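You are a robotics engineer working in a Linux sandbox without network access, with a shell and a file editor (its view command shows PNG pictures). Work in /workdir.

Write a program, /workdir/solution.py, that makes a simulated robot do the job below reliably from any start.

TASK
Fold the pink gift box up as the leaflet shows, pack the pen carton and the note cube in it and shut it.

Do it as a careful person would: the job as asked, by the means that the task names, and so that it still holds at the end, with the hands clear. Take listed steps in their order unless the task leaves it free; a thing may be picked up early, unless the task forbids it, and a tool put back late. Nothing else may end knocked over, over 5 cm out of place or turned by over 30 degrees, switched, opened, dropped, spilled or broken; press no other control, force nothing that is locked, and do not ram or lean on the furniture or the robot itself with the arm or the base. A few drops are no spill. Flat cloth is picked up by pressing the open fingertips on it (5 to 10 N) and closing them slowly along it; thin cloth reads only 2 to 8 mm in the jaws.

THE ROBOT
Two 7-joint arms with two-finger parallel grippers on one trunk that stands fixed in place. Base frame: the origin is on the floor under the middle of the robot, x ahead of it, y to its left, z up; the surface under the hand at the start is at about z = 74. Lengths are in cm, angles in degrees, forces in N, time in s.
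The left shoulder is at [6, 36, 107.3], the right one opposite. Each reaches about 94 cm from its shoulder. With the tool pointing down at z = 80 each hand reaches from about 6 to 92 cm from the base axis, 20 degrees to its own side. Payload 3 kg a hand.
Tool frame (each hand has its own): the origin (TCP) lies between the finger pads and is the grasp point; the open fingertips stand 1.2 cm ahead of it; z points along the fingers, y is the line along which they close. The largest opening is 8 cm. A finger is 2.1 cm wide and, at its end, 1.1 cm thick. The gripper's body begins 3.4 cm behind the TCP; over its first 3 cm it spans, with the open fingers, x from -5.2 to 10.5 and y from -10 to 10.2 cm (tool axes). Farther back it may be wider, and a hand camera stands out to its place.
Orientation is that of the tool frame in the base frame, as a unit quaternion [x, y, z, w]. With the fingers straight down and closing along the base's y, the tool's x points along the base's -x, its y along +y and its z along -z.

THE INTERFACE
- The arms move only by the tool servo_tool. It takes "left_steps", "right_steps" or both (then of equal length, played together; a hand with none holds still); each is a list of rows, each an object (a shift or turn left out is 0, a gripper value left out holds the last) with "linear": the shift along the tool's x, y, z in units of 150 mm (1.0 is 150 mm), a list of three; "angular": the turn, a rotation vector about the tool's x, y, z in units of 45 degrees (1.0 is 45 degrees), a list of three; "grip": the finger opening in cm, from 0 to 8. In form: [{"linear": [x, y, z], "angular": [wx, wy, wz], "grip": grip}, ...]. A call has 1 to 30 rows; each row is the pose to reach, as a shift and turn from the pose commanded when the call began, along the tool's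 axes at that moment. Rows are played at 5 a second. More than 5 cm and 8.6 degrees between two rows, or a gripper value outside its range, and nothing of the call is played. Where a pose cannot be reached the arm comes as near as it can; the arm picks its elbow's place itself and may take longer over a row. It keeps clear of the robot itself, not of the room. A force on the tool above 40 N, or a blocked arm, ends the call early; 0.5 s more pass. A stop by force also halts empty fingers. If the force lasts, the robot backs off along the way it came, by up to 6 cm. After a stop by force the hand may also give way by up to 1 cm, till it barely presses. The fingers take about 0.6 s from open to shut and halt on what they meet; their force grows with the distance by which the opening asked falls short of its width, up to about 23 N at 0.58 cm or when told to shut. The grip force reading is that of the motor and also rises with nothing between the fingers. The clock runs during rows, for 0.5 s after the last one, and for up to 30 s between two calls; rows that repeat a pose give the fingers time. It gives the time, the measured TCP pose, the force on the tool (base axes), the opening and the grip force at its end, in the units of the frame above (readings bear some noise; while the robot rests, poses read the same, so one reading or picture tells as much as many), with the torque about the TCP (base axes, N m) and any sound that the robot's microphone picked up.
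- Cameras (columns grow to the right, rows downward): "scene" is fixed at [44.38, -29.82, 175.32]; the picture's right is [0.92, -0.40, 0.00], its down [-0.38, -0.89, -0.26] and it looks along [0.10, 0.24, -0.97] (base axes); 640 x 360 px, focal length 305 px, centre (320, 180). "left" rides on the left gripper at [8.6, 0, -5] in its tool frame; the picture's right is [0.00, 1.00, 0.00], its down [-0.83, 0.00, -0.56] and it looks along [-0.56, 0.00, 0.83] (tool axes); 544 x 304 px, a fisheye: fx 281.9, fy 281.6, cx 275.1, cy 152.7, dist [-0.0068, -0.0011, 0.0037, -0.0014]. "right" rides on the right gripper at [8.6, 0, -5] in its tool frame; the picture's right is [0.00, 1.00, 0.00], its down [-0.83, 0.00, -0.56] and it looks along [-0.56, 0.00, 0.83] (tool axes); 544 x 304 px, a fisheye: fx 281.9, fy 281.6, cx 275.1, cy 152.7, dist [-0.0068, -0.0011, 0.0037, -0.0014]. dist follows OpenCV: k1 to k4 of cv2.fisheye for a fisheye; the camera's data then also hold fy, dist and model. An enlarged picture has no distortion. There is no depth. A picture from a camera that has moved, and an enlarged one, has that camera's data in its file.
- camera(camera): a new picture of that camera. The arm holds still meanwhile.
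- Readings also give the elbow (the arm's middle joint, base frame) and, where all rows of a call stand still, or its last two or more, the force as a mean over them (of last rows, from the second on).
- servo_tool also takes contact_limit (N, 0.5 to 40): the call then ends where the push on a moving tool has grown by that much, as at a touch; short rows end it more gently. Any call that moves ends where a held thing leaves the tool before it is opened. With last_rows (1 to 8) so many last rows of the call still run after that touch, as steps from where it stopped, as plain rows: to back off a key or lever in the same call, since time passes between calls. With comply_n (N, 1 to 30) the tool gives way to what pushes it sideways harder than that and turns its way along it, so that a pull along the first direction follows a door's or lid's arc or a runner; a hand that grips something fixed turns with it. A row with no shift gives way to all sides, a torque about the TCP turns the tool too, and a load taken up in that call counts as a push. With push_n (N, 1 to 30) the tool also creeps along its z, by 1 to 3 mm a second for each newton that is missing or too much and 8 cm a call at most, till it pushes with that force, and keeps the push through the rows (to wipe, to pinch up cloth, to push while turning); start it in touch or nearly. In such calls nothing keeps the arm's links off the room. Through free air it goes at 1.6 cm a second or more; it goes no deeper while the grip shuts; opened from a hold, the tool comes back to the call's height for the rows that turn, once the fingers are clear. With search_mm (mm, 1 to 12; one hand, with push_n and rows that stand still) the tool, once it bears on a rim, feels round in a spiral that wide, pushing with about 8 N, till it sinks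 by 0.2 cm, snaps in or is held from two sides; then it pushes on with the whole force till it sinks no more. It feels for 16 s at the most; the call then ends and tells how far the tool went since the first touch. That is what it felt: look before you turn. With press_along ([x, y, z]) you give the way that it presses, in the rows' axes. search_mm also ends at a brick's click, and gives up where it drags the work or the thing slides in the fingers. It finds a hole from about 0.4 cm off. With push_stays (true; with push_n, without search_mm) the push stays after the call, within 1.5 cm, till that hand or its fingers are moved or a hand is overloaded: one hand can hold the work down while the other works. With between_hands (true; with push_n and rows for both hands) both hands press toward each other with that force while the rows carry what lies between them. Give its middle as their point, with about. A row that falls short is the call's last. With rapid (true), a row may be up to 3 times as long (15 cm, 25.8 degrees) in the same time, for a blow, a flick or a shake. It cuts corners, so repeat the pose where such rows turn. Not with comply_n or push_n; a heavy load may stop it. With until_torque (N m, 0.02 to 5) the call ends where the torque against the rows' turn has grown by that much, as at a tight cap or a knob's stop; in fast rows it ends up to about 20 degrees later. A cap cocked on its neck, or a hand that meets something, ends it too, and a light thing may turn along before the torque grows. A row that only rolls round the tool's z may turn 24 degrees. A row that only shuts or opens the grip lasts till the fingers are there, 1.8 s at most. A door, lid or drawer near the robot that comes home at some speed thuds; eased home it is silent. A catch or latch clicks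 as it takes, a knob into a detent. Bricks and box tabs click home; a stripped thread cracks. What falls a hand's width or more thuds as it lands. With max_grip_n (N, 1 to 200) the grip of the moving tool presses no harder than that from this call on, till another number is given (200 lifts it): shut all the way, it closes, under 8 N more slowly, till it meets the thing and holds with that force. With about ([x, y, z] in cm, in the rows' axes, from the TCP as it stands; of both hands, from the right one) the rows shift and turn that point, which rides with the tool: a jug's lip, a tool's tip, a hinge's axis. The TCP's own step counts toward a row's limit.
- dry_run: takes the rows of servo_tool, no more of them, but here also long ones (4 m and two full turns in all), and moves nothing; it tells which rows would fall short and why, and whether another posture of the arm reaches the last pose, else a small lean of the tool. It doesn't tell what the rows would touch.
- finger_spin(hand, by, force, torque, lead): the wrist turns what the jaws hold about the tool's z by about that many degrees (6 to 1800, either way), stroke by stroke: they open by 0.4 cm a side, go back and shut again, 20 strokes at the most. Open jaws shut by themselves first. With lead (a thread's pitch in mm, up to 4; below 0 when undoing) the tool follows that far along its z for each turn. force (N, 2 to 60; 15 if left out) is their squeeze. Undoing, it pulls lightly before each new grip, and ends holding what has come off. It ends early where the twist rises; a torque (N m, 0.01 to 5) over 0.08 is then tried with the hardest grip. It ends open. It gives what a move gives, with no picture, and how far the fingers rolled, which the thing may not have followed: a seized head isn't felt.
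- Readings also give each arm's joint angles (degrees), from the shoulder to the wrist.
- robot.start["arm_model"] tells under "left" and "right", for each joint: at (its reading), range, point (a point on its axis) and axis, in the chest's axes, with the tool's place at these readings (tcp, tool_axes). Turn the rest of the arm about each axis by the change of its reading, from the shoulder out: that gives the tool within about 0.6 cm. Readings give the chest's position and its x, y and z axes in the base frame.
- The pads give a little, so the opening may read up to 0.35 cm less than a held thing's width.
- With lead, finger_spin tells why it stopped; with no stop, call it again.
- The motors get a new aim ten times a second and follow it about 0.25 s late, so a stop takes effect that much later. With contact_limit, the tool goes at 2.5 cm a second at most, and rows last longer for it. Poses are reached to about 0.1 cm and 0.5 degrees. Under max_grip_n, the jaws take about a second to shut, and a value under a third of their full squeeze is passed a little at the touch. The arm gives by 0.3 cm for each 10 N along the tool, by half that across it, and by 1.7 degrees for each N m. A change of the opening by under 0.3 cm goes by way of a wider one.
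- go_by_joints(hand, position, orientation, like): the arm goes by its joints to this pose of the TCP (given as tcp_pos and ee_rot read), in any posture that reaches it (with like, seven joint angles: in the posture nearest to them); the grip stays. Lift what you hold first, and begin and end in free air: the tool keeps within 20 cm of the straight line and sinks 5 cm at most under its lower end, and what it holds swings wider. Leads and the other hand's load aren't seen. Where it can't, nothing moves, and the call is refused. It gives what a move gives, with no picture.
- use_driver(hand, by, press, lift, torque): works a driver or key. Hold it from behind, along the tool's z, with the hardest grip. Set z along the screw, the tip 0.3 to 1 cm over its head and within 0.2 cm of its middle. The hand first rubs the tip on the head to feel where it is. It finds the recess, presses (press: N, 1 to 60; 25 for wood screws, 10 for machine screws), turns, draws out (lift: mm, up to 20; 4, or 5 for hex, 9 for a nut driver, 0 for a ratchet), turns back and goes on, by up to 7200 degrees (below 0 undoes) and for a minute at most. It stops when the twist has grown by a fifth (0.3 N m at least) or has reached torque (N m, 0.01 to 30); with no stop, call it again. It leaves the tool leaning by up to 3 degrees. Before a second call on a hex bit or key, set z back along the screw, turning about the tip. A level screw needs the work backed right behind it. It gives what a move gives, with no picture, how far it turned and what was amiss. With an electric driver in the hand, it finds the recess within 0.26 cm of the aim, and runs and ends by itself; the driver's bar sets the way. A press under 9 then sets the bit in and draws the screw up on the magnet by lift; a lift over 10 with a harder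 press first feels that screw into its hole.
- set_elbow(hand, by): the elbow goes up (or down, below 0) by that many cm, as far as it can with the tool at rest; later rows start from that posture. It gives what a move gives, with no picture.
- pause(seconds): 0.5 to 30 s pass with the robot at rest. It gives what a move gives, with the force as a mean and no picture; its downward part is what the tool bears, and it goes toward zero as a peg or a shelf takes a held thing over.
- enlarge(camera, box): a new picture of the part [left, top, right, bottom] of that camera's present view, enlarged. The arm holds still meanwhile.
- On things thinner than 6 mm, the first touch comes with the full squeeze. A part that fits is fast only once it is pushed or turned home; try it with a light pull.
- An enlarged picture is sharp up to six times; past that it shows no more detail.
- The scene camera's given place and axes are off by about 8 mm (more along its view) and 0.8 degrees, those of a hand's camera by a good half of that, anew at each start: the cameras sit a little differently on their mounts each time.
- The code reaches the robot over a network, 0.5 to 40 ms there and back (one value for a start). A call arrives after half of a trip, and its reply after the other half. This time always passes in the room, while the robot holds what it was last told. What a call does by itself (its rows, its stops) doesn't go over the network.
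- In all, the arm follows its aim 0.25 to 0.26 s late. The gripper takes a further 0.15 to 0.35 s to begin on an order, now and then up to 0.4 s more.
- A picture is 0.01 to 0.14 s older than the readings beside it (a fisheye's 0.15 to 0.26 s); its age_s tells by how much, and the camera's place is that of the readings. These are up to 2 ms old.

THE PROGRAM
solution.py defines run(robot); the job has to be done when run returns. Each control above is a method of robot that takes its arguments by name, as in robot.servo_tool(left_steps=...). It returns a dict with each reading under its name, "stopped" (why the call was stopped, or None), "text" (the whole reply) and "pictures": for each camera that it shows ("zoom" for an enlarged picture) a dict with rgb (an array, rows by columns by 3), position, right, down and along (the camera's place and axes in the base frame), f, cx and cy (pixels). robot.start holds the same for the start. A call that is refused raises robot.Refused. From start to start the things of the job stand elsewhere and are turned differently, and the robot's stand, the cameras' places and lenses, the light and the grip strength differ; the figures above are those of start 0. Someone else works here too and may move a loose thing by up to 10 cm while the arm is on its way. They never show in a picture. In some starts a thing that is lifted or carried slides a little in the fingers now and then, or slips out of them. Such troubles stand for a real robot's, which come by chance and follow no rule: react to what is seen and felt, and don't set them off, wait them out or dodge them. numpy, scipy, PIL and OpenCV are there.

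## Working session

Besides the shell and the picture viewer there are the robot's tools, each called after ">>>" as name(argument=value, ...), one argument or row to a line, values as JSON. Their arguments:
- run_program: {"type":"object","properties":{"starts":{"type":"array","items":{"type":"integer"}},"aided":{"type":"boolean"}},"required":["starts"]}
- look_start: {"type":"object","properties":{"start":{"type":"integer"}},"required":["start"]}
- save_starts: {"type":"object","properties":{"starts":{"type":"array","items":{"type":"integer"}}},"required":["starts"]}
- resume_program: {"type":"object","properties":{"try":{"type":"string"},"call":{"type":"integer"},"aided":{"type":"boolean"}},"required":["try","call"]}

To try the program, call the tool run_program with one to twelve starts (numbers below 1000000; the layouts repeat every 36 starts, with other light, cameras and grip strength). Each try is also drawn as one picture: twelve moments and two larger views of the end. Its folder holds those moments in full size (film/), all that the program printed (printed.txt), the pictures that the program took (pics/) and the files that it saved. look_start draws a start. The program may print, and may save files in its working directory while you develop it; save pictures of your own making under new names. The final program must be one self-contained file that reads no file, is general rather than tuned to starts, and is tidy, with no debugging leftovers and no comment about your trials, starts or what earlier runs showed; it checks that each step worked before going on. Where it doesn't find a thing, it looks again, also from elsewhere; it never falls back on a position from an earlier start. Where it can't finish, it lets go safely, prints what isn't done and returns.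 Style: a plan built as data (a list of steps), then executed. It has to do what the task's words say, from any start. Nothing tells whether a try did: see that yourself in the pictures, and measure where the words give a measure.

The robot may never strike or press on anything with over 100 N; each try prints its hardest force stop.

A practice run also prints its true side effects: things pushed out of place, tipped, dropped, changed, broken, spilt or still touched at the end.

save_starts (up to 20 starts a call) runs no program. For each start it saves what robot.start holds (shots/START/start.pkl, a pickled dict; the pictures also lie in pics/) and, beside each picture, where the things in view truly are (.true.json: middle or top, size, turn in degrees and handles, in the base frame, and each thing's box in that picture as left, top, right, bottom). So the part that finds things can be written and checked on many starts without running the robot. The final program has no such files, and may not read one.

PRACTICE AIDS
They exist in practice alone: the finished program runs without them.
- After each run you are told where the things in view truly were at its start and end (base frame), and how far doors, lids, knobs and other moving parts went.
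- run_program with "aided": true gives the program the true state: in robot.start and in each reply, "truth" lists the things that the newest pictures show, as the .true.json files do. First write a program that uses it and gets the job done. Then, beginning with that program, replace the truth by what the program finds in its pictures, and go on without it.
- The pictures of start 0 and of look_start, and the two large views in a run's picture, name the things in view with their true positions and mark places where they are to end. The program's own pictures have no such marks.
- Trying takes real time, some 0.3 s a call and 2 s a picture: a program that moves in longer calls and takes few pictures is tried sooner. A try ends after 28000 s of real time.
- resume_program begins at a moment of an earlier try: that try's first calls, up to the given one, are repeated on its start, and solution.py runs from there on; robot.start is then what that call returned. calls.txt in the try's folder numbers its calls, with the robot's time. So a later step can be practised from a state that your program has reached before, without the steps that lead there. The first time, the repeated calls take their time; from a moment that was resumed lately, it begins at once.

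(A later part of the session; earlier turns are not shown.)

```bash
cd /workdir; cat src/f_close.py src/z_plan.py; cat dev/tail.py; cat dev/sim.py dev/post.py dev/cap.py; cat dev/s.sh dev/l.sh dev/res.py
```

```text
# ---------------------------------------------------------------- wings and tuck flap

def fold_wing(job, side):
    """Sweep the lid's wing round with one finger and pinch it flat, so that it springs back to just past square."""
    arms, turn = job.arms, from_side(side, 35)

    def behind(u, v, z):
        return job.at(side * (u + 0.6), v + 3.85, z, turn, 5.5)

    arms.move(side, job.at(side * 25, 4, 16, from_side(side, 60), 5.5), job.at(side * 22, 10, 13, turn))
    arms.stage(side, behind(18, 8.4, 11.5))
    arms.move(side, behind(12.3, 8.4, 11.5), speed=3)
    arms.move(side, *(behind(*spot) for spot in ((12.3, 4.6, 11.5), (11.8, 3.4, 11.5), (11, 2.4, 11.8), (9.9, 1.8, 12.4),
                                                 (8.6, 1.8, 13), (7.4, 2, 13), (6.3, 2.3, 13))), STILL, speed=0.6)
    arms.move(side, *(job.at(side * 6.9, 6.3, 13, grip=opening) for opening in (5, 4, 3, 2, 0, 0, 0, 0, 0, 0)))
    layers = arms.gap(side)
    arms.move(side, *[job.at(side * 6.9, 5, 13, grip=5)] * 3, job.at(side * 16, 5, 16), speed=2)
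    arms.move(side, job.at(side * 25, 0, 20, from_side(side, 60)))
    require(0.36 < layers < 0.8, "the wing has not come round")
    job.folds["wing", side] = 95


def on_lid(ajar, along):
    """v and z of a point on the lid, this far from its crease, when the lid is this many degrees from shut."""
    c, s = cos_sin(ajar)
    return np.array([np.interp(ajar, (92, 110), (5.9, 6.45)) - along * c, 5.63 + along * s])


def lid_ajar(job):
    return 180 - job.folds["back"] - job.folds["lid"]


def on_flap(job, ajar, tilt, out=1.1, grip=None):
    """Jaws on the tuck flap, which leans to the front by tilt."""
    c, s = cos_sin(tilt)
    return job.at(-4.5, *(on_lid(ajar, LID) + out * np.array([-s, c])), along_wall(LEFT, 90 - tilt, 7), grip)


def fold_flap(job):
    """Keep the tuck flap upright and lay the lid back under it. The lid stays leaning back, clear for packing."""
    arms = job.arms
    arms.stage(LEFT, job.at(-22, 4, 28, upright(-1, 0), 5), job.at(-8, 6.5, 28), on_flap(job, 93, 0, out=6.5))
    arms.move(LEFT, on_flap(job, 93, 0), speed=2)
    require(0.12 < arms.grip(LEFT, 0) < 0.5, "the tuck flap is not in the fingers")
    arms.move(LEFT, *(on_flap(job, ajar, np.interp(ajar, (116, 170), (0, 17))) for ajar in sweep(93, 170, 6)), *[STILL] * 5)
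    arms.move(LEFT, *(on_flap(job, ajar, 16) for ajar in sweep(162, 128, 7)))
    arms.grip(LEFT, 4)
    arms.move(LEFT, on_flap(job, 128, 16, out=8), job.at(-24, 6, 24, upright(-1, 0), 8), speed=3)
    job.folds.update(back=84, lid=-31, flap=52)
    measure(job, [LEFT], {"lid": 8, "flap": 10})
    require(job.folds["flap"] > 35 and lid_ajar(job) > 118, "tuck flap and lid are not bent as they should be")


# ---------------------------------------------------------------- packing

Berth = namedtuple("Berth", "v turn roll lean release opening")
BERTHS = {PEN: Berth(-2.25, upright(-1, 0), 90, 0, 3.9, 4.7), CUBE: Berth(2.85, FACING, 0, 12, 2.0, 6.5)}
OFF_MIDDLE = 1.0


def pen_in_fingers(job, lean):
    """The middle of the carried pen carton, from the hand's own picture; None if it is gone or hangs askew."""
    view, (tip, turn, _) = job.look(PEN.hand), job.arms.pose(PEN.hand)
    faces = [face * (1, 1, -1) + (0, 0, PEN.size[2] - GRASP_DEPTH) for face in block_faces(PEN.size)]

    def faces_of(values, eye=None):
        return [tip + (turn * about("y", lean + values[3])).apply(face + values[:3]) for face in faces]

    def overlap(values):
        covered = view.cover(faces_of(values)) > 0
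        return (covered & view.colours["blue"]).sum() - (covered & (view.colours["wood"] | view.colours["pink"])).sum()

    guesses = [np.array([slid - OFF_MIDDLE, 0, 0, tilt]) for slid, tilt in product(sweep(-2.5, 2.5, 0.25), (0, -6, 6, 12))]
    values, share = fit_outline([view], faces_of, max(guesses, key=overlap), (0.5, 0.2, 0.3, 5), PEN.colour)
    well_held = holding(job, PEN) and share > 0.3 and abs(values[0] + OFF_MIDDLE) < 3 and abs(values[3]) < 15
    return np.vstack(faces_of(values)).mean(0) if well_held else None


def lower_into_box(job, item, lean):
    """Carry the held item in from the front and let it down over its berth. Tells whether it is still well held.

    The pen carton has to lie in the very middle, to leave room for the lid's wings at both its ends.
    """
    arms, side, berth = job.arms, item.hand, BERTHS[item]
    u, v, _ = (0, berth.v, 0) + OFF_MIDDLE * berth.turn.apply([1, 0, 0])
    if not arms.move(side, job.at(side * 25, -8, 4.5, berth.turn * about("y", -lean)), job.at(side * 21, -8, 8), speed=3.5):
        return False
    measure(job, [-side])
    arms.stage(side, job.at(0, -8, 8), job.at(u, v, 8), speed=3.5)
    for height in (8, berth.release):
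        arms.move(side, job.at(u, v, height), STILL, speed=0.8, contact_limit=6)
        if not holding(job, item):
            return False
        if item is PEN:
            middle = pen_in_fingers(job, lean)
            if middle is None:
                return False
            u -= job.box.local(middle)[0]
            arms.move(side, job.at(u, v, job.box.local(arms.aim[side].tip)[2]), STILL, speed=0.5, contact_limit=6)
    return True


def packed(job, item, view):
    """Does this picture from above show the item on its berth?"""
    place, _ = fit_item(item, Place(*job.box.point((0, BERTHS[item].v, 0))[:2], job.box.yaw), [view], CARD)
    u, v, _ = job.box.local((place.x, place.y, 0))
    top = view.cover([place.point(block_faces(item.size)[1])]) > 0
    return view.colours[item.colour][top].mean() > 0.2 and abs(u) < 9 - item.size[0] / 2 and abs(v) < 6 - item.size[1] / 2


def pack(job, item):
    arms, side, berth = job.arms, item.hand, BERTHS[item]
    for _ in range(4):
        lean = pick_up(job, item, berth.roll, berth.lean, OFF_MIDDLE)
        arrived = lower_into_box(job, item, lean)
        arms.grip(side, berth.opening)
        arms.move(side, arms.shifted(side, (0, 0, 5)), speed=1.5)
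        u, v, _ = job.box.local(arms.aim[side].tip)
        if not arrived:
            arms.move(side, job.at(u, min(v, -2), 24))
        arms.stage(side, job.at(0, -2.5 * (item is PEN), 14, berth.turn, 8))
        view = job.look(side)
        arms.move(side, job.at(0, -9, 16), job.at(side * 27, -9, 22))
        measure_afresh(job)
        if packed(job, item, view):
            return
        job.items[item] = find_item(job, item, job.look_with_both() + [job.look("scene")])
        u, v, _ = job.box.local((*job.items[item][:2], 0))
        require(abs(u) > 12 or abs(v) > 8, f"the {item.name} has come to lie badly in the box")
    raise Failed(f"the {item.name} keeps slipping from the fingers")


# ---------------------------------------------------------------- shutting the lid

def behind_lid(job, ajar, gap=0.0):
    """Shut fingertips that push the lid from behind: on its far edge at first, then nearer its crease."""
    (c, s), (lean_c, lean_s) = cos_sin(ajar), cos_sin(15)
    face = on_lid(ajar, np.interp(ajar, (47, 55, 72, 80), (6, 7, 11, LID))) + (CARD / 2 + gap) * np.array([s, c])
    tip = face + 1.05 * np.clip((ajar - 15) / 4, -1, 1) * np.array([lean_c, -lean_s])
    tip -= np.interp(ajar, (67, 80), (0, 0.9)) * np.array([lean_s, lean_c])
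    way = job.at(0, *tip, upright(0, 1) * about("y", -15), 0)
    return way._replace(turn=reaching(LEFT, job.box.point((0, tip[0] + 3.5, 0))) * way.turn)


def at_front(job, v, z):
    return job.at(0, v, z, from_front(35), 4)


def against_flap(job, ajar, bend):
    """Fingertips that hold the tuck flap at this angle to the lid, as near its edge as the front wall allows."""
    (c, s), edge = cos_sin(bend - ajar), on_lid(ajar, LID)
    along = min(3.5, (edge[1] - 6.7) / max(s, 0.1))
    standoff = CARD / 2 + 1.05 * abs(cos_sin(bend - ajar - 55)[1])
    return at_front(job, *(edge - along * np.array([c, s]) + standoff * np.array([-s, c])))


def bring_lid_down(job):
    """With the right hand as a stop on the front wall, push the lid till it is two thirds shut."""
    arms, ajar = job.arms, lid_ajar(job) + 3
    start = behind_lid(job, ajar, gap=1.5)
    arms.together({LEFT: [job.at(-24, 8, 27, upright(-1, 1), 0), job.at(-12, 17, 27, upright(0, 1)),
                          start._replace(tip=np.append(start.tip[:2], TABLE + 25))],
                   RIGHT: [job.at(22, -14, 18, upright(1, 0), 4), job.at(10, -16, 14, upright(0.3, 1)), at_front(job, -13, 9)]})
    arms.settle({LEFT: [start], RIGHT: [at_front(job, -8, 6.4)]}, speed=3)
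    arms.move(RIGHT, at_front(job, -6.2, 5.7))
    arms.move(LEFT, *(behind_lid(job, angle) for angle in sweep(ajar, 35, 4)), STILL)
    arms.move(RIGHT, at_front(job, -7.5, 6.1), at_front(job, -12, 6.5), at_front(job, -12, 13), STILL, speed=2)
    job.folds.update(back=91, lid=48)
    measure(job, [RIGHT], {"lid": 3, "flap": 5})


def tuck_flap_in(job):
    """Bend the flap under from the front, lower it behind the front wall, and press the lid. Tells whether it went home."""
    arms = job.arms
    arms.move(RIGHT, *(against_flap(job, 35, bend) for bend in sweep(35, 112, 5)), STILL)
    ajar = sweep(35, 17, 1.5)
    with suppress(Blocked):
        arms.together({LEFT: [behind_lid(job, angle) for angle in ajar],
                       RIGHT: [against_flap(job, angle, np.interp(angle, (17, 24, 29, 35), (106, 116, 116, 112)))
                               for angle in ajar]})
    arms.move(RIGHT, at_front(job, -9, 6.7), at_front(job, -9, 4), speed=1)
    shut = WALL + CARD / 2 + corner_drop(arms.aim[LEFT].turn)
    arms.move(LEFT, job.at(0, -0.3, shut - 0.5), speed=0.25, contact_limit=16)
    home = arms.pose(LEFT).tip[2] - TABLE < shut + 0.3 and arms.force(LEFT)[2] > 4
    arms.move(RIGHT, at_front(job, -6.6, 4), STILL, STILL, speed=0.4, contact_limit=5)
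    arms.together({LEFT: [arms.shifted(LEFT, (0, 0, 1)), arms.shifted(LEFT, (0, 0, 20))],
                   RIGHT: [at_front(job, -9, 4.5), at_front(job, -15, 11)]}, speed=2)
    arms.together({LEFT: [job.at(-16, 4, 27, upright(-1, 1))], RIGHT: [job.at(12, -16, 16, upright(0.5, 1))]})
    return home


def sticking_out(job, view):
    """How much pink shows around the outline of the shut box, as a share of that outline's area."""
    shut = view.cover([job.box.point(face) for face in block_faces((2 * HALF_WIDTH + CARD, 2 * HALF_DEPTH + CARD, WALL + CARD))])
    beyond = ndimage.distance_transform_edt(shut == 0)
    return (view.colours["pink"] & (beyond > 4) & (beyond < 40)).sum() / max(1, shut.sum())


def shut_lid(job):
    for _ in range(3):
        bring_lid_down(job)
        home = tuck_flap_in(job)
        stand_by(job, LEFT, RIGHT)
        job.arms.wait(3)
        job.folds.update(back=90, lid=90, flap=88)
        measure(job, SIDES, {"lid": 4}, [{"lid": lid, "flap": flap} for lid, flap in ((75, 92), (55, 65), (35, 62))])
        if max(sticking_out(job, view) for view in job.look_with_both()) < 0.03 and home:
            return
        require(lid_ajar(job) > 28, "the lid stays ajar")
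    raise Failed("the tuck flap does not go in")


# ---------------------------------------------------------------- the plan

PLAN = [
    ("look over the table", survey),
    ("set the pen carton aside", set_aside, PEN),
    ("set the note cube aside", set_aside, CUBE),
    ("slide the flat box to the table's edge", slide_to_edge),
    ("lift the front wall", break_front_crease),
    ("carry the box onto the table", carry_blank_in),
    ("bend the back crease", break_back_crease),
    ("stand the front wall up", set_front_wall),
    ("stand the back wall up", set_back_wall),
    ("hold the box with the right hand", hold_box, RIGHT, 7, 12, 2.4),
    ("fold the left ears in", fold_ears, LEFT),
    ("raise the left side", raise_side, LEFT, 73),
    ("fold the left inner wall over", fold_inner_wall, LEFT, 73),
    ("hold the back wall upright", steady_lid, RIGHT),
    ("lock the left side", lock_side, LEFT),
    ("let go of the back wall", leave_lid, RIGHT),
    ("look at the box", measure_afresh),
    ("hold the box with the left hand", hold_box, LEFT, 7, 12, 2.4),
    ("fold the right ears in", fold_ears, RIGHT),
    ("press the right ears home", press_ears_home, RIGHT),
    ("raise the right side", raise_side, RIGHT, 85),
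    ("fold the right inner wall over", fold_inner_wall, RIGHT, 85),
    ("lock the right side", lock_side, RIGHT),
    ("fold the right wing", fold_wing, RIGHT),
    ("let go of the box", release_box),
    ("hold the box with the right hand", hold_box, RIGHT, 1.6, 7, 3.2),
    ("fold the left wing", fold_wing, LEFT),
    ("fold the tuck flap", fold_flap),
    ("let go of the box", release_box),
    ("pack the pen carton", pack, PEN),
    ("pack the note cube", pack, CUBE),
    ("shut the lid", shut_lid),
]


def let_go_safely(job):
    """Set down what is carried, open the jaws and draw both hands back."""
    arms = job.arms
    for side in SIDES:
        with suppress(Failed, job.robot.Refused):
            if arms.holds(side) and arms.gap(side) > 3:
                arms.move(side, arms.shifted(side, (0, 0, TABLE - arms.aim[side].tip[2])), speed=1, contact_limit=5)
            arms.grip(side, arms.gap(side) + 2)
        with suppress(Failed, job.robot.Refused):
            back = arms.aim[side].turn.apply([0, 0, -7])
            arms.move(side, arms.shifted(side, back), arms.shifted(side, back + (0, 0, 12)), speed=2)


def run(robot):
    job = Job(robot)
    for number, (title, step, *details) in enumerate(PLAN):
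        try:
            step(job, *details)
            require(job.anchor is None or job.anchor.holds(), "the front wall has slipped from the fingers")
        except (Failed, robot.Refused) as trouble:
            let_go_safely(job)
            print(f"Could not {title}: {trouble}.")
            print("Not done:", "; ".join(entry[0] for entry in PLAN[number:]))
            return
    print("The box is folded, packed and shut.")

# ======== DEV TAIL
import pickle,traceback,time as _t
np.set_printoptions(precision=2,suppress=True,linewidth=220,formatter={'float_kind':lambda x:'%g'%(round(x,2)+0)})
def log(*a): print(*a,file=open('log.txt','a'))
class Spy:
    def __init__(s,r,n0=0): s.r=r; s.start=r.start; s.Refused=r.Refused; s.n=n0; s.T={}; s.seen=[]; s.job=None; s.note(r.start); s.verbose=True; s.t=0
    def note(s,r):
        t=r.get('truth')
        if t:
            if isinstance(t,dict): t=t.get('things',[])
            s.seen=[]
            for x in t:
                n=x['name'].replace('pink gift box ','').replace('pink gift box','box'); s.T[n]=x; s.seen.append(n)
    def __getattr__(s,name):
        f=getattr(s.r,name)
        def call(**k):
            r=f(**k); s.n+=1; s.note(r); s.t=r.get('time_s',s.t)
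            if name in('servo_tool','go_by_joints','set_elbow'):
                msg=[l[:150] for l in r['text'].split('\n') if not l.startswith(('time_s','left_','right_','chest','left joints','right joints','stops so far'))]
                msg=['TOUCH' if 'as much as was asked' in m else m for m in msg]
                B=s.job.box or ROOM; o=[]
< truncated lines 300-304 >
...e']).round()}]")
                print(s.n,*[f"{h[0]} {np.round(r[h+'_joint angles']).astype(int).tolist()} {r[h+'_gripper_force']}" for h in ('left','right')],name,file=open('jlog.txt','a'))
                log('!' if msg and msg!=['TOUCH'] else ' ',f'#{s.n}',*o,*msg,s.angles())
            return r
        return call
    def angles(s,full=False):
        A={''.join(w[0] for w in n.split()):round(s.T[n]['now']) for n in sorted(s.seen) if 'now' in s.T[n]}
        old=s.__dict__.setdefault('old',{}); d={k:v for k,v in A.items() if abs(v-old.get(k,0))>(-1 if full and v else 1)}; old.update(d)
        b=s.T.get('box'); bb=b and (b['centre'][0],b['centre'][1],b['yaw'],b['tilt']); out=''
        if bb and (full or np.abs(np.subtract(bb,s.__dict__.get('ob',(0,0,0,0)))).max()>.25): s.ob=bb; out='box%s '%(bb,)
        return out+' '.join(f'{k}={v}' for k,v in d.items())
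def _wrap(name,show):
    f=globals()[name]
    def g(*a,**k):
        r=f(*a,**k); log('   ',name,show(a,r)); return r
    globals()[name]=g
def _err(p,n,per=360):
    t=SPY.T.get(n)
    return np.array(p).round(1) if not t else f"{np.array(p).round(1)} err {np.array([p.x-t['centre'][0],p.y-t['centre'][1],wrapped(p.yaw-t['yaw'],per)]).round(1)}"
_wrap('fit_box',lambda a,r:f"{_err(r[0],'box')} share {r[2]:.2f} { {k:round(r[1][k]) for k in a[2]} }")
_wrap('calibrate',lambda a,r:f"{_err(r[0],'box')} share {r[1]:.2f} {a[2][LEFT]} {a[2][RIGHT]}")
_wrap('fit_item',lambda a,r:f"{_err(r[0],a[0].name,a[0].period)} share {r[1]:.2f}")
_wrap('search_item',lambda a,r:f"{a[0].name} {_err(r[1],a[0].name,a[0].period)} score {r[0]:.2f}")
_wrap('packed',lambda a,r:r)
_wrap('sticking_out',lambda a,r:round(r,3))
_wrap('pen_in_fingers',lambda a,r:r if r is None else a[0].box.local(r))
_wrap('search_box',lambda a,r:_err(r,'box'))
def dev(robot,first=0,last=None,state=None,n0=0,plan=None,peek=True):
    global SPY
    SPY=Spy(robot,n0); job=SPY.job=Job(SPY)
    if state:
        import base64,zlib
        S=pickle.loads(zlib.decompress(base64.b64decode(state)))
        for k in ('box','edge_place','flat_place','work_place'): S[k]=Place(*S[k])
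        S['items']={it:Place(*S['items'][it.name]) for it in ITEMS}
        job.arms.aim={s:Way(p,Rotation.from_quat(q)) for s,(p,q) in S.pop('aim').items()}
        A=S.pop('anchor'); job.__dict__.update(S)
        if A:
            job.anchor=Anchor(job,*A[:4])
            if len(A)>4: job.anchor.frame=Place(*A[4])
    for number,(title,step,*d) in list(enumerate(plan or PLAN))[first:last]:
        if job.table is not None:
            S={k:v for k,v in job.__dict__.items() if k not in('robot','arms')}
            for k in ('box','edge_place','flat_place','work_place'): S[k]=tuple(S[k])
            S['items']={it.name:tuple(p) for it,p in job.items.items()}; S['aim']={s:(w.tip,w.turn.as_quat()) for s,w in job.arms.aim.items()}
            S['anchor']=job.anchor and (job.anchor.side,job.anchor.u,job.anchor.lean,job.anchor.out,tuple(job.anchor.frame))
            pickle.dump(S,open(f'state_{number}_{SPY.n}.pkl','wb'))
        n=SPY.n
        if peek and number>4: SPY.camera(camera='scene')
        log(f'== {number} {title} after call {n} t={SPY.t}',SPY.angles(True))
        try: step(job,*d)
        except Exception as e:
            log('FAILED',number,title,repr(e),traceback.format_exc()[-700:] if not isinstance(e,Failed) else ''); print('FAILED',title,e); break
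        if step is survey: log('   places',np.array([job.edge_place,job.flat_place,job.work_place])[:,:2].round(1).tolist())
    else:
        if peek: SPY.camera(camera='scene')
        log('== END',SPY.n,SPY.t,SPY.angles(True))
    return job
# offline posture simulator: min-norm IK through all rows; reports joint limits and arm-arm gaps
import os; os.environ['OMP_NUM_THREADS']=os.environ['OPENBLAS_NUM_THREADS']='1'
exec(open('/workdir/dev/post.py').read())
from multiprocessing import Pool
T9=np.linspace(0,1,7)[:,None,None]
def cloud(h,q):
    P=cap.parts(h,q); a=np.array([v[0] for v in P.values()]); b=np.array([v[1] for v in P.values()])
    return (a+(b-a)*T9).reshape(-1,3),np.tile([v[2] for v in P.values()],7),list(P)*7
def solve(h,q,p,R):
    rg=np.array(M[h]['range'],float); q=q.copy()
    for k in range(25):
        P,Q,pts,ax=fk(h,q); e=np.r_[(p-P)/30,cv2.Rodrigues(R@Q.T)[0].ravel()]
        if abs(e).max()<1e-3: break
        Jm=np.vstack([np.cross(ax,P-pts).T/30,ax.T]); w=np.ones(7)
        for _ in range(3):
            A=Jm*w; dq=np.degrees(A.T@np.linalg.solve(A@A.T+1e-3*np.eye(6),e)); dq*=min(1,4/abs(dq).max())
            bad=((q<=rg[:,0])&(dq<0))|((q>=rg[:,1])&(dq>0))
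            if not bad.any(): break
            w[bad]=0
        q=np.clip(q+dq,*rg.T)
    return q,max(np.linalg.norm(e[:3])*30,np.degrees(np.linalg.norm(e[3:]))/5)
class Sim:
    class Refused(Exception): pass
    def __init__(s,P):
        s.P=P; s.q={d:near(NAME[d],Way(*P[d][:2]),np.array([20,10,0,130,0,40,-70.])) for d in SIDES}; s.start=s.read(); s.tag=0; s.rep={}; s.C={}; s.n=0; s.trace=[]
    def read(s):
        r={'stopped':None,'text':'heard: click'}
        for d,(t,R,g) in s.P.items():
            n=NAME[d]; r.update({n+'_tcp_pos':t-R.apply(TIP),n+'_ee_rot':R.as_quat(),n+'_finger_gap':max(g,.27),n+'_contact_force':[0,0,20],n+'_joint angles':s.q[d],n+'_gripper_force':0})
        return r
    def pause(s,seconds): return s.read()
    def note(s,key,v,txt):
        if v<s.rep.get((s.tag,key),(1e9,))[0]: s.rep[s.tag,key]=(v,txt)
    def check(s,ds):
        for d in SIDES:
            if d in ds or d not in s.C: s.C[d]=cloud(NAME[d],s.q[d])
        (a,r,n),(b,w,m)=s.C[LEFT],s.C[RIGHT]; D=np.linalg.norm(a[:,None]-b,axis=-1)-r[:,None]-w
        hand=np.isin(n,('hand','cam','black'))[:,None]&np.isin(m,('hand','cam','black','l7'))|np.isin(n,('hand','cam','black','l7'))[:,None]&np.isin(m,('hand','cam','black'))
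        for key,E,lim in (('G',np.where(hand,99,D),5),('H',np.where(hand,D,99),2)):
            i,k=np.unravel_index(E.argmin(),E.shape)
            if E[i,k]<lim: s.note(key,E[i,k],f'{n[i]}/{m[k]}={E[i,k]:.1f}#{s.n}')
        for d in ds:
            v,j=cap.margin(NAME[d],s.q[d])
            if v<3: s.note('J%d'%d,v,f'{NAME[d][0]}J{j}:{v:.0f}#{s.n}')
    def go_by_joints(s,hand,position,orientation,like):
        d=LEFT if hand=='left' else RIGHT; R=Rotation.from_quat(orientation); t=np.array(position)+R.apply(TIP); s.n+=1
        q=near(hand,Way(t,R),np.array(like,float)); dev=swing(hand,s.q[d],q)
        if np.linalg.norm(dev)>4: s.note('D',-np.linalg.norm(dev),f'{hand[0]}dev{dev.round()}')
        q0=s.q[d]
        for k in np.linspace(0,1,6): s.q[d]=q0+(q-q0)*k; s.check([d])
        s.P[d][:2]=t,R; s.trace.append((s.tag,s.n,'joints',s.q[LEFT].round(),s.q[RIGHT].round())); return s.read()
    def servo_tool(s,**k):
        s.n+=1; S={d:list(s.P[d]) for d in SIDES}; ds=[d for d in SIDES if NAME[d]+'_steps' in k]
        for i in range(len(k.get('left_steps') or k['right_steps'])):
            for d in ds:
                row=k[NAME[d]+'_steps'][i]; t,R,_=S[d]; N=R*Rotation.from_rotvec(np.array(row['angular'])*45,degrees=True)
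                p=t-R.apply(TIP)+R.apply(np.array(row['linear'])*15); o=s.P[d]
                assert np.linalg.norm(p-o[0]+o[1].apply(TIP))<5 and np.degrees((o[1].inv()*N).magnitude())<8.6,(s.tag,s.n,i)
                s.P[d]=[p+N.apply(TIP),N,row.get('grip',o[2])]; q0=s.q[d]; s.q[d],e=solve(NAME[d],q0,p,N.as_matrix())
                if e>.3: s.note('E%d'%d,-e,f'{NAME[d][0]}SHORT{e:.1f}#{s.n}')
                if abs(s.q[d]-q0).max()>45: s.note('V%d'%d,-abs(s.q[d]-q0).max(),f'{NAME[d][0]}jump{abs(s.q[d]-q0).max():.0f}#{s.n}')
            s.check(ds)
        s.trace.append((s.tag,s.n,*[s.job.box.local(s.P[d][0]).round() for d in ds],s.q[LEFT].round(),s.q[RIGHT].round())); return s.read()
def require(*a): pass
def measure(job,*a,**k): return True
def holding(*a): return True
def packed(*a): return True
def sticking_out(*a): return 0
def pen_in_fingers(job,lean): return job.box.point((0,0,0))
Job.look=lambda s,c:None
def hover_over(job,item,roll,lean):
    place=job.items[item]; tilt=max(lean,needed_lean(job,item,place,roll),key=abs); turn=grasp_turn(job,item,place,roll,tilt); a=job.arms
    above=Way(place.point((0,0,1))-12*turn.apply([0,0,1]),turn,8); a.stage(item.hand,Way(np.append(above.tip[:2],max(above.tip[2],a.aim[item.hand].tip[2])),turn,8),above); return turn,tilt
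def one(case,last=None):
    ex,ey,fx,wx,y=case; box=Place(ex,ey,-90)
    P={d:list(fingertip(d,box.point(BLANK_MIDDLE)-(0,d*19,0),14)) for d in SIDES}
    m=Sim(P); j=m.job=Job(m); j.box=j.edge_place=box; j.flat_place=Place(fx,y,-90); j.work_place=Place(wx,y,-90); j.furniture=np.zeros(MAP.shape[:2],bool)
    j.items={PEN:Place(54,y+39,0),CUBE:Place(58,y-38,0)}
    for n,(title,step,*d) in list(enumerate(PLAN))[4:last]: m.tag=n; step(j,*d)
    return m
def text(case):
    m=one(case); return f'{case} '+'  '.join(f'{k[0]}:{v[1]}' for k,v in m.rep.items())
def cases(cap_x):
    out=[]
    for front,ey,y in ((29,6,6),(30,-2,0),(34.4,8,0),(39.8,0,0),(39.8,22,5.5),(39.8,22,10.5),(39.8,-8,0),(44.8,0,0),(49,5,1),(49,20,9)):
        back=front+48; out.append((round(float(np.clip(38.5,front+8.4,front+9.6)),1),ey,round(max(front+6,min(47,back-36)),1),round(max(front+7.5,min(cap_x,back-29)),1),y))
    return out
def sweep_all(cap_x):
    with Pool() as p:
        for t in p.imap(text,cases(cap_x)): print(t,flush=True)
if __name__=='__main__': sweep_all(float(sys.argv[1]))
import sys,glob; sys.path.insert(0,'/workdir/dev')
for f in sorted(glob.glob('/workdir/src/*.py')): exec(open(f).read())
import cap,ik
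from ik import fk,M
np.set_printoptions(precision=0,suppress=True,linewidth=200)
class J:
    at=Job.at
def tcp(w): return w.tip-w.turn.apply(TIP),w.turn.as_matrix()
def near(h,w,like):
    p,R=tcp(w); rg=np.array(M[h]['range'],float)
    def f(q):
        P,Q,_,_=fk(h,q); return np.r_[(P-p)*30,Rotation.from_matrix(R@Q.T).as_rotvec()*1000,(q-like)*.02]
    return least_squares(f,np.clip(like,rg[:,0]+1,rg[:,1]-1),bounds=rg.T).x
def walk(h,q,ways,n=12):
    for w in ways:
        p,R=tcp(w); P,Q,_,_=fk(h,q); rv=Rotation.from_matrix(Q.T@R).as_rotvec()
        for k in range(1,n+1): q,e,a,pts=ik.step(h,q,P+(p-P)*k/n,Q@Rotation.from_rotvec(rv*k/n).as_matrix(),4 if k<n else 12,null=0)
        yield q,e
def job(x,y):
    j=J(); j.box=Place(x,y,-90); return j
def swing(h,a,b):
    P=np.array([fk(h,a+(b-a)*t)[0] for t in np.linspace(0,1,11)]); L=P[0]+(P[-1]-P[0])*np.linspace(0,1,11)[:,None]; return (P-L)[np.linalg.norm(P-L,axis=1).argmax()]
import sys,re; sys.path.insert(0,'/workdir/dev')
from ik import *
np.set_printoptions(precision=1,suppress=True,linewidth=200)
def parts(h,q):
    P,R,pts,ax=fk(h,q); s=-1 if h=='left' else 1; j6=pts[5]; n=s*ax[5]; a5=ax[4]*np.sign(ax[4]@(j6-pts[3]))
    z=R[:,2]; y=R[:,1]; x=R[:,0]; top=P-z*21
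    return {'bulge':(j6+n*3,j6+n*8.5,4.5),'strut':(j6+n*8-a5*5,j6+n*8-a5*20,3),'fore':(j6-a5*22,j6-a5*32,6),'elbow':(pts[3]-ax[3]*6,pts[3]+ax[3]*6,6),
            'l6':(j6,top,4.5),'l7':(P-z*25,P-z*12,4.4),'hand':(P-z*7-y*6.5,P-z*7+y*6.5,3.6),'cam':(P-z*6.5+x*9.3,P-z*8+x*3,1.6),'black':(P-z*6.2-x*3.6,P-z*6.2,1.8)}
def gap(ql,qr):
    A,B=parts('left',ql),parts('right',qr); t=np.linspace(0,1,9)[:,None]; best=(99,)
    for a,(p,q,r) in A.items():
        for b,(u,v,w) in B.items():
            d=np.linalg.norm((p+(q-p)*t)[:,None]-(u+(v-u)*t)[None],axis=-1).min()-r-w
            if d<best[0]: best=(round(d,1),a,b)
    return best
def margin(h,q):
    rg=np.array(M[h]['range']); m=np.minimum(q-rg[:,0],rg[:,1]-q); return m.min(),m.argmin()+1
def scan(d,lim=4):
    steps=[(int(m[2]),m[1]) for m in re.finditer(r'== (\d+) .*after call (\d+)',open(d+'/log.txt').read())]; out={}; mar={}
    for l in open(d+'/jlog.txt'):
        n=int(l.split()[0]); ql,qr=[np.array(eval(x)) for x in re.findall(r'\[[^\]]*\]',l)]; st=[s for c,s in steps if c<n][-1]
        g=gap(ql,qr)
        if g[0]<lim and g[0]<out.get(st,(99,))[0]: out[st]=(*g,n)
        for h,q in (('left',ql),('right',qr)):
            m,j=margin(h,q)
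            if m<8 and m<mar.get((st,h[0]),(99,))[0]: mar[st,h[0]]=(m,f'J{j}',n)
    print(d,'gaps',' '.join(f"{k}:{v[0]}({v[1]}/{v[2]}#{v[3]})" for k,v in out.items())); print('   limits',' '.join(f"{k[0]}{k[1]}:{v[1]}={v[0]:.0f}#{v[2]}" for k,v in mar.items()))
if __name__=='__main__':
    if len(sys.argv)>1:
        for d in sys.argv[1:]: scan(d)
    else:
        for a,b in (([34.1, 19.8, -2.3, 147.3, 64.8, 10.8, -122.1],[59.6, 30.8, -18.3, 134.3, -11.8, 5.6, 56.6]),([19.7, 21.1, 16.4, 149.0, 46.1, 3.4, -101.4],[53.2, 27.4, -17.4, 139.5, -32.4, 2.9, 71.1]),([9.7, 7.2, 20.4, 140.6, -4.5, 32.6, -56.6],[-103.5, -47.1, 130.0, 118.8, 62.4, 73.5, -101.4]),([11,17,19,137,-12,27,40],[27,24,13,143,35,5,-86]),([39,12,-12,142,5,27,23],[27,24,13,143,35,5,-86])): print(gap(a,b))
#!/bin/bash
# s.sh N: short summary of the last N tries: warnings, bad fits, state at some steps, failure context
cd /workdir; for d in $(ls -d runs/* | tail -${1:-1}); do echo "$d"; python3 - $d <<'P'
import sys,re
L=open(sys.argv[1]+'/log.txt').read().split('\n'); step=''
fail=[i for i,l in enumerate(L) if l.startswith('FAILED')]
lo=max([i for i,l in enumerate(L) if l.startswith('== ')]) if fail else 10**9
for i,l in enumerate(L):
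    if i>=lo: print(l[:330 if l[:1] in '!F' else 170]); continue
    if l.startswith('== '):
        step=l.split()[1]
        if step in('0','4','END'): print(l[:200])
        if step=='29': print('  ',re.findall(r'(?:llw|rlw|tf|\bl)=-?\d+',l))
    elif 'places' in l: print(l)
    elif l.startswith('!') and 'click' not in l: print(step,l[:300])
    elif 'err' in l and 'search' not in l:
        e=[float(x) for x in re.search(r'err \[([^\]]*)',l).group(1).split()]; sh=float(re.search(r'share ([\d.]+)',l).group(1))
        if (max(abs(e[0]),abs(e[1]))>.45 or abs(e[2])>1.6 or sh<.5) and step not in('31',) and "'outer'" not in l: print(step,l[:130])
    elif l.startswith('  #'):
        F=[abs(float(x)) for m in re.findall(r'F\[([^\]]*)',l) for x in m.split()]
        if F and max(F)>27: print(step,l[:170])
    elif 'packed False' in l or 'pen_in_fingers None' in l: print(step,l)
P
done
#!/bin/bash
# l.sh N [v]: logs of the last N tries (v = every call)
cd /workdir; for d in $(ls -d runs/* | tail -${1:-1}); do echo $d; if [ "$2" = v ]; then cut -c1-${3:-170} $d/log.txt; else grep -v -E '^  #|search_item' $d/log.txt | cut -c1-${3:-190}; fi; done
import sys,glob,base64,zlib,subprocess
# usage: res.py <try> <step number in that try> [last] [step number now]
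t,k=sys.argv[1],int(sys.argv[2]); last=sys.argv[3] if len(sys.argv)>3 else 'None'; now=sys.argv[4] if len(sys.argv)>4 else k
f=sorted(glob.glob(f'/workdir/runs/{t}/state_{k}_*.pkl'))[0]; n=int(f.split('_')[-1][:-4])
S=base64.b64encode(zlib.compress(open(f,'rb').read())).decode()
subprocess.run(['/workdir/dev/b.sh'],input=f"def run(robot): dev(robot,{now},{last},'{S}',{n})\n",text=True); print('resume',t,'call',n)
```

```bash
cd /workdir; ls runs | tail -12; nproc; cat dev/ik.py
```

```text
Run 075-077: 'meet other arm' = posture: elbow wandered/flipped shoulder (17), wrist near singular J6~5, J5=65 (18). set_elbow works while gripping but can't unflip.
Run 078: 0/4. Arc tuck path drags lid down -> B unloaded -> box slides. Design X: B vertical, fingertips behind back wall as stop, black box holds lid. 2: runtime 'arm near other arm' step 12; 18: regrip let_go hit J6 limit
073_start17
073_start18
073_start2
073_start20
074_start20
075_start17
076_start17
077_start18
078_start18
078_start2
078_start30
078_start4
2
import numpy as np,pickle
from scipy.spatial.transform import Rotation as Rot
from scipy.optimize import least_squares
S=pickle.load(open('/workdir/shots/0/start.pkl','rb'))
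M=S['arm_model']; CH=np.array([0,0,107.3])
def rod(a,t):
    K=np.array([[0,-a[2],a[1]],[a[2],0,-a[0]],[-a[1],a[0],0]]); return np.eye(3)+np.sin(t)*K+(1-np.cos(t))*K@K
def fk(h,q):
    m=M[h]; R=np.eye(3); t=np.zeros(3); pts=[]; ax=[]
    for i in range(7):
        a=np.array(m['axis'][i]); a=a/np.linalg.norm(a); p=np.array(m['point'][i])
        pts.append(R@p+t+CH); ax.append(R@a)
        r=rod(a,np.radians(q[i]-m['at'][i])); t=R@(p-r@p)+t; R=R@r
    return R@np.array(m['tcp'])+t+CH,R@np.array(m['tool_axes']).T,np.array(pts),np.array(ax)
def step(h,q,p,R,n=30,null=.3):
    rg=np.array(M[h]['range'],float); mid=rg.mean(1); half=(rg[:,1]-rg[:,0])/2; q=np.array(q,float)
    for k in range(n):
        P,Q,pts,ax=fk(h,q)
        e=np.r_[(p-P)/30,Rot.from_matrix(R@Q.T).as_rotvec()]
        J=np.vstack([np.cross(ax,P-pts).T/30,ax.T]); Jp=J.T@np.linalg.inv(J@J.T+1e-3*np.eye(6))
        x=(q-mid)/half; g=-x**7*null
        dq=Jp@e+(np.eye(7)-np.linalg.pinv(J)@J)@g
        q=np.clip(q+np.degrees(np.clip(dq,-.2,.2)),rg[:,0]+2,rg[:,1]-2)
    P,Q,pts,ax=fk(h,q)
    return q,np.linalg.norm(P-p),np.degrees(Rot.from_matrix(R@Q.T).magnitude()),pts
def follow(h,poses,q=None):
    q=M[h]['at'] if q is None else q; out=[]
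    for p,R in poses:
        P,Q,_,_=fk(h,q); rv=Rot.from_matrix(Q.T@R.as_matrix()).as_rotvec()
        for k in range(1,9): q,e,a,pts=step(h,q,P+(p-P)*k/8,Q@Rot.from_rotvec(rv*k/8).as_matrix(),4 if k<8 else 15)
        out.append((q,e,a,pts))
    return out
```

```bash
cd /workdir; cat dev/mock.py; ls start0/pics; ls shots | head -50 | tr '\n' ' '
```

```text
# offline kinematic mock: records the rows, reports clearances
import glob,numpy as np,cv2,sys
from scipy.spatial import cKDTree
for f in sorted(glob.glob('/workdir/src/*.py')): exec(open(f).read())
np.set_printoptions(precision=1,suppress=True,linewidth=200)
def blk(x,y,z,st=.6):
    ax=[np.linspace(a,b,max(2,int(np.ceil(abs(b-a)/st))+1)) for a,b in (x,y,z)]
    G=np.stack(np.meshgrid(*ax,indexing='ij'),-1); k=np.zeros(G.shape[:3],bool); k[[0,-1]]=1; k[:,[0,-1]]=1; k[:,:,[0,-1]]=1
    return G[k]
def hand(g):
    H={}
    tip=blk((-1.05,1.05),(g/2,g/2+1.1),(-.6,1.2),.3); arm=blk((-1.05,1.05),(0,1.2),(-3.4,-.6),.3); arm[:,1]+=g/2+np.clip((-.6-arm[:,2])*.95,0,1.4)
    H['tip']=np.vstack([tip,tip*[1,-1,1]]); H['finger']=np.vstack([arm,arm*[1,-1,1]])
    Q=blk((-4,4),(-10,10),(-4,4)); C=Q*[0,1,0]; C[:,1]=np.clip(C[:,1],-6,6); Q=C+4*(Q-C)/np.linalg.norm(Q-C,axis=1,keepdims=True)+[0,0,-7.35]
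    H['body']=np.vstack([Q,blk((-1.9,1.9),(-10.1,10.1),(-10.5,-3.9))]); H['black']=blk((-5.2,-2.7),(-1.7,1.7),(-8,-4.4))
    H['cam']=np.vstack([about('y',-34).apply(blk((-1.5,1.5),(-1.5,1.5),(-1.5,1.5)))+[9.3,0,-6.5],np.linspace((3,0,-9.3),(8.4,0,-7.2),10)])
    a,z=np.meshgrid(np.linspace(0,6.28,24),np.linspace(-28,-11,12)); H['wrist']=np.vstack([np.stack([4.4*np.cos(a),4.4*np.sin(a),z],-1).reshape(-1,3),about('z',-135).apply(blk((3,9),(-2,2),(-14.5,-11),1))])
    return H
def pts(tip,turn,g): return {k:turn.apply(P-TIP)+tip for k,P in hand(g).items()}
def frames(folds):
    F={None:(np.eye(3),np.array([0,0,CARD/2]))}
    for name,(parent,point,axis,outline) in PANELS.items():
        turn,shift=F[parent]; fold=cv2.Rodrigues(axis*np.radians(folds.get(name,0.0)))[0]; F[name]=turn@fold,shift+turn@(point-fold@point)
    return F
def pdist(P,fr,outline):
    Q=(P-fr[1])@fr[0]; V=outline[::2,:2]; lo,hi=V.min(0)-3,V.max(0)+3
    Q=Q[(abs(Q[:,2])<3)&(Q[:,:2]>lo).all(1)&(Q[:,:2]<hi).all(1)]
    if not len(Q): return 9
    c=outline[:,:2].astype(np.float32); e=np.array([max(0,-cv2.pointPolygonTest(c,(float(q[0]),float(q[1])),True)) for q in Q])
    return np.hypot(e,Q[:,2]).min()-.15
class Mock:
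    class Refused(Exception): pass
    def __init__(s,box=Place(50,0,-90)):
        s.P={d:[box.point((d*27,-5,24)),about('z',box.yaw)*FACING,8] for d in SIDES}; s.start=s.read(); s.rec=[]; s.n=0; s.tag=''
    def read(s):
        r={'stopped':None,'text':''}
        for d,(t,R,g) in s.P.items():
            n=NAME[d]; r.update({n+'_tcp_pos':t-R.apply(TIP),n+'_ee_rot':R.as_quat(),n+'_finger_gap':g,n+'_contact_force':[0,0,20],n+'_joint angles':[0]*7})
        return r
    def pause(s,seconds): return s.read()
    def servo_tool(s,**k):
        s.n+=1; S={d:list(s.P[d]) for d in SIDES}
        for i in range(len(k.get('left_steps') or k['right_steps'])):
            for d in SIDES:
                if NAME[d]+'_steps' in k:
                    row=k[NAME[d]+'_steps'][i]; t,R,_=S[d]; N=R*Rotation.from_rotvec(np.array(row['angular'])*45,degrees=True)
                    p=t-R.apply(TIP)+R.apply(np.array(row['linear'])*15)+N.apply(TIP); o=s.P[d]
                    assert np.linalg.norm(p-N.apply(TIP)-o[0]+o[1].apply(TIP))<5 and np.degrees((o[1].inv()*N).magnitude())<8.6,(s.tag,s.n,i)
                    s.P[d]=[p,N,row.get('grip',o[2])]
            s.rec.append((s.tag,s.n,[d for d in SIDES if NAME[d]+'_steps' in k],{d:list(s.P[d]) for d in SIDES},s.job.box,dict(s.job.folds)))
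        return s.read()
def require(*a): pass
def measure(*a,**k): pass
def mockjob(folds={},anchor=None):
    m=Mock(); j=m.job=Job(m); j.box=j.work_place=j.flat_place=j.edge_place=Place(50,0,-90); j.folds=dict(folds); return m,j
def play(m,j,plan):
    for title,step,*d in plan: m.tag=title; step(j,*d)
def report(m,lim=1.0,since=0,parts=('finger','body','black','cam','wrist'),hands=4):
    out={}
    for tag,n,ds,P,box,folds in m.rec[since:]:
        F=frames(folds); H={d:{k:box.local(p) for k,p in pts(*P[d]).items()} for d in SIDES}
        def put(key,v,d):
            key=(n,tag,key)
            if v<out.get(key,(99,))[0]: out[key]=(v,box.local(P[d][0]))
        for d in ds:
            for k in parts:
                if H[d][k][:,2].min()<lim and k!='tip': put(f'{NAME[d][0]} {k}/table',H[d][k][:,2].min(),d)
                for name in PANELS:
                    v=pdist(H[d][k],F[name],PANELS[name][3])
                    if v<(lim if k not in('tip','finger') else .25): put(f'{NAME[d][0]} {k}/{name}',v,d)
        v=cKDTree(np.vstack(list(H[LEFT].values()))).query(np.vstack(list(H[RIGHT].values())),distance_upper_bound=hands)[0].min()
        if v<hands: put('hands',v,ds[0])
    last=None
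    for (n,tag,key),(v,p) in out.items():
        if tag!=last: print('==',tag); last=tag
        print(f'  #{n} {key} {v:.1f} at {p}')
def draw(m,i,name='/tmp/m.png',s=11):
    tag,n,ds,P,box,folds=m.rec[i]; F=frames(folds); ims=[]
    for ax in ((0,1),(0,2),(1,2)):
        im=np.full((440,520,3),255,np.uint8); o=np.array([260,260 if ax[1]==1 else 420]); px=lambda Q:(Q[:,ax]*[s,-s]+o).astype(np.int32)
        for d,c in zip(SIDES,((200,100,0),(0,150,0))):
            for Q in pts(*P[d]).values():
                for q in px(box.local(Q)): cv2.circle(im,tuple(map(int,q)),0,c,-1)
        for k in PANELS: cv2.polylines(im,[px(PANELS[k][3]@F[k][0].T+F[k][1])],True,(120,0,220),1)
        ims.append(im)
    cv2.imwrite(name,np.hstack(ims))
000_left.json
000_left.png
000_right.json
000_right.png
000_scene.json
000_scene.png
0 1 10 11 12 13 14 15 16 17 18 19 2 20 21 22 23 24 25 26 27 28 29 3 30 31 32 33 34 35 4 5 6 7 8 9 
```

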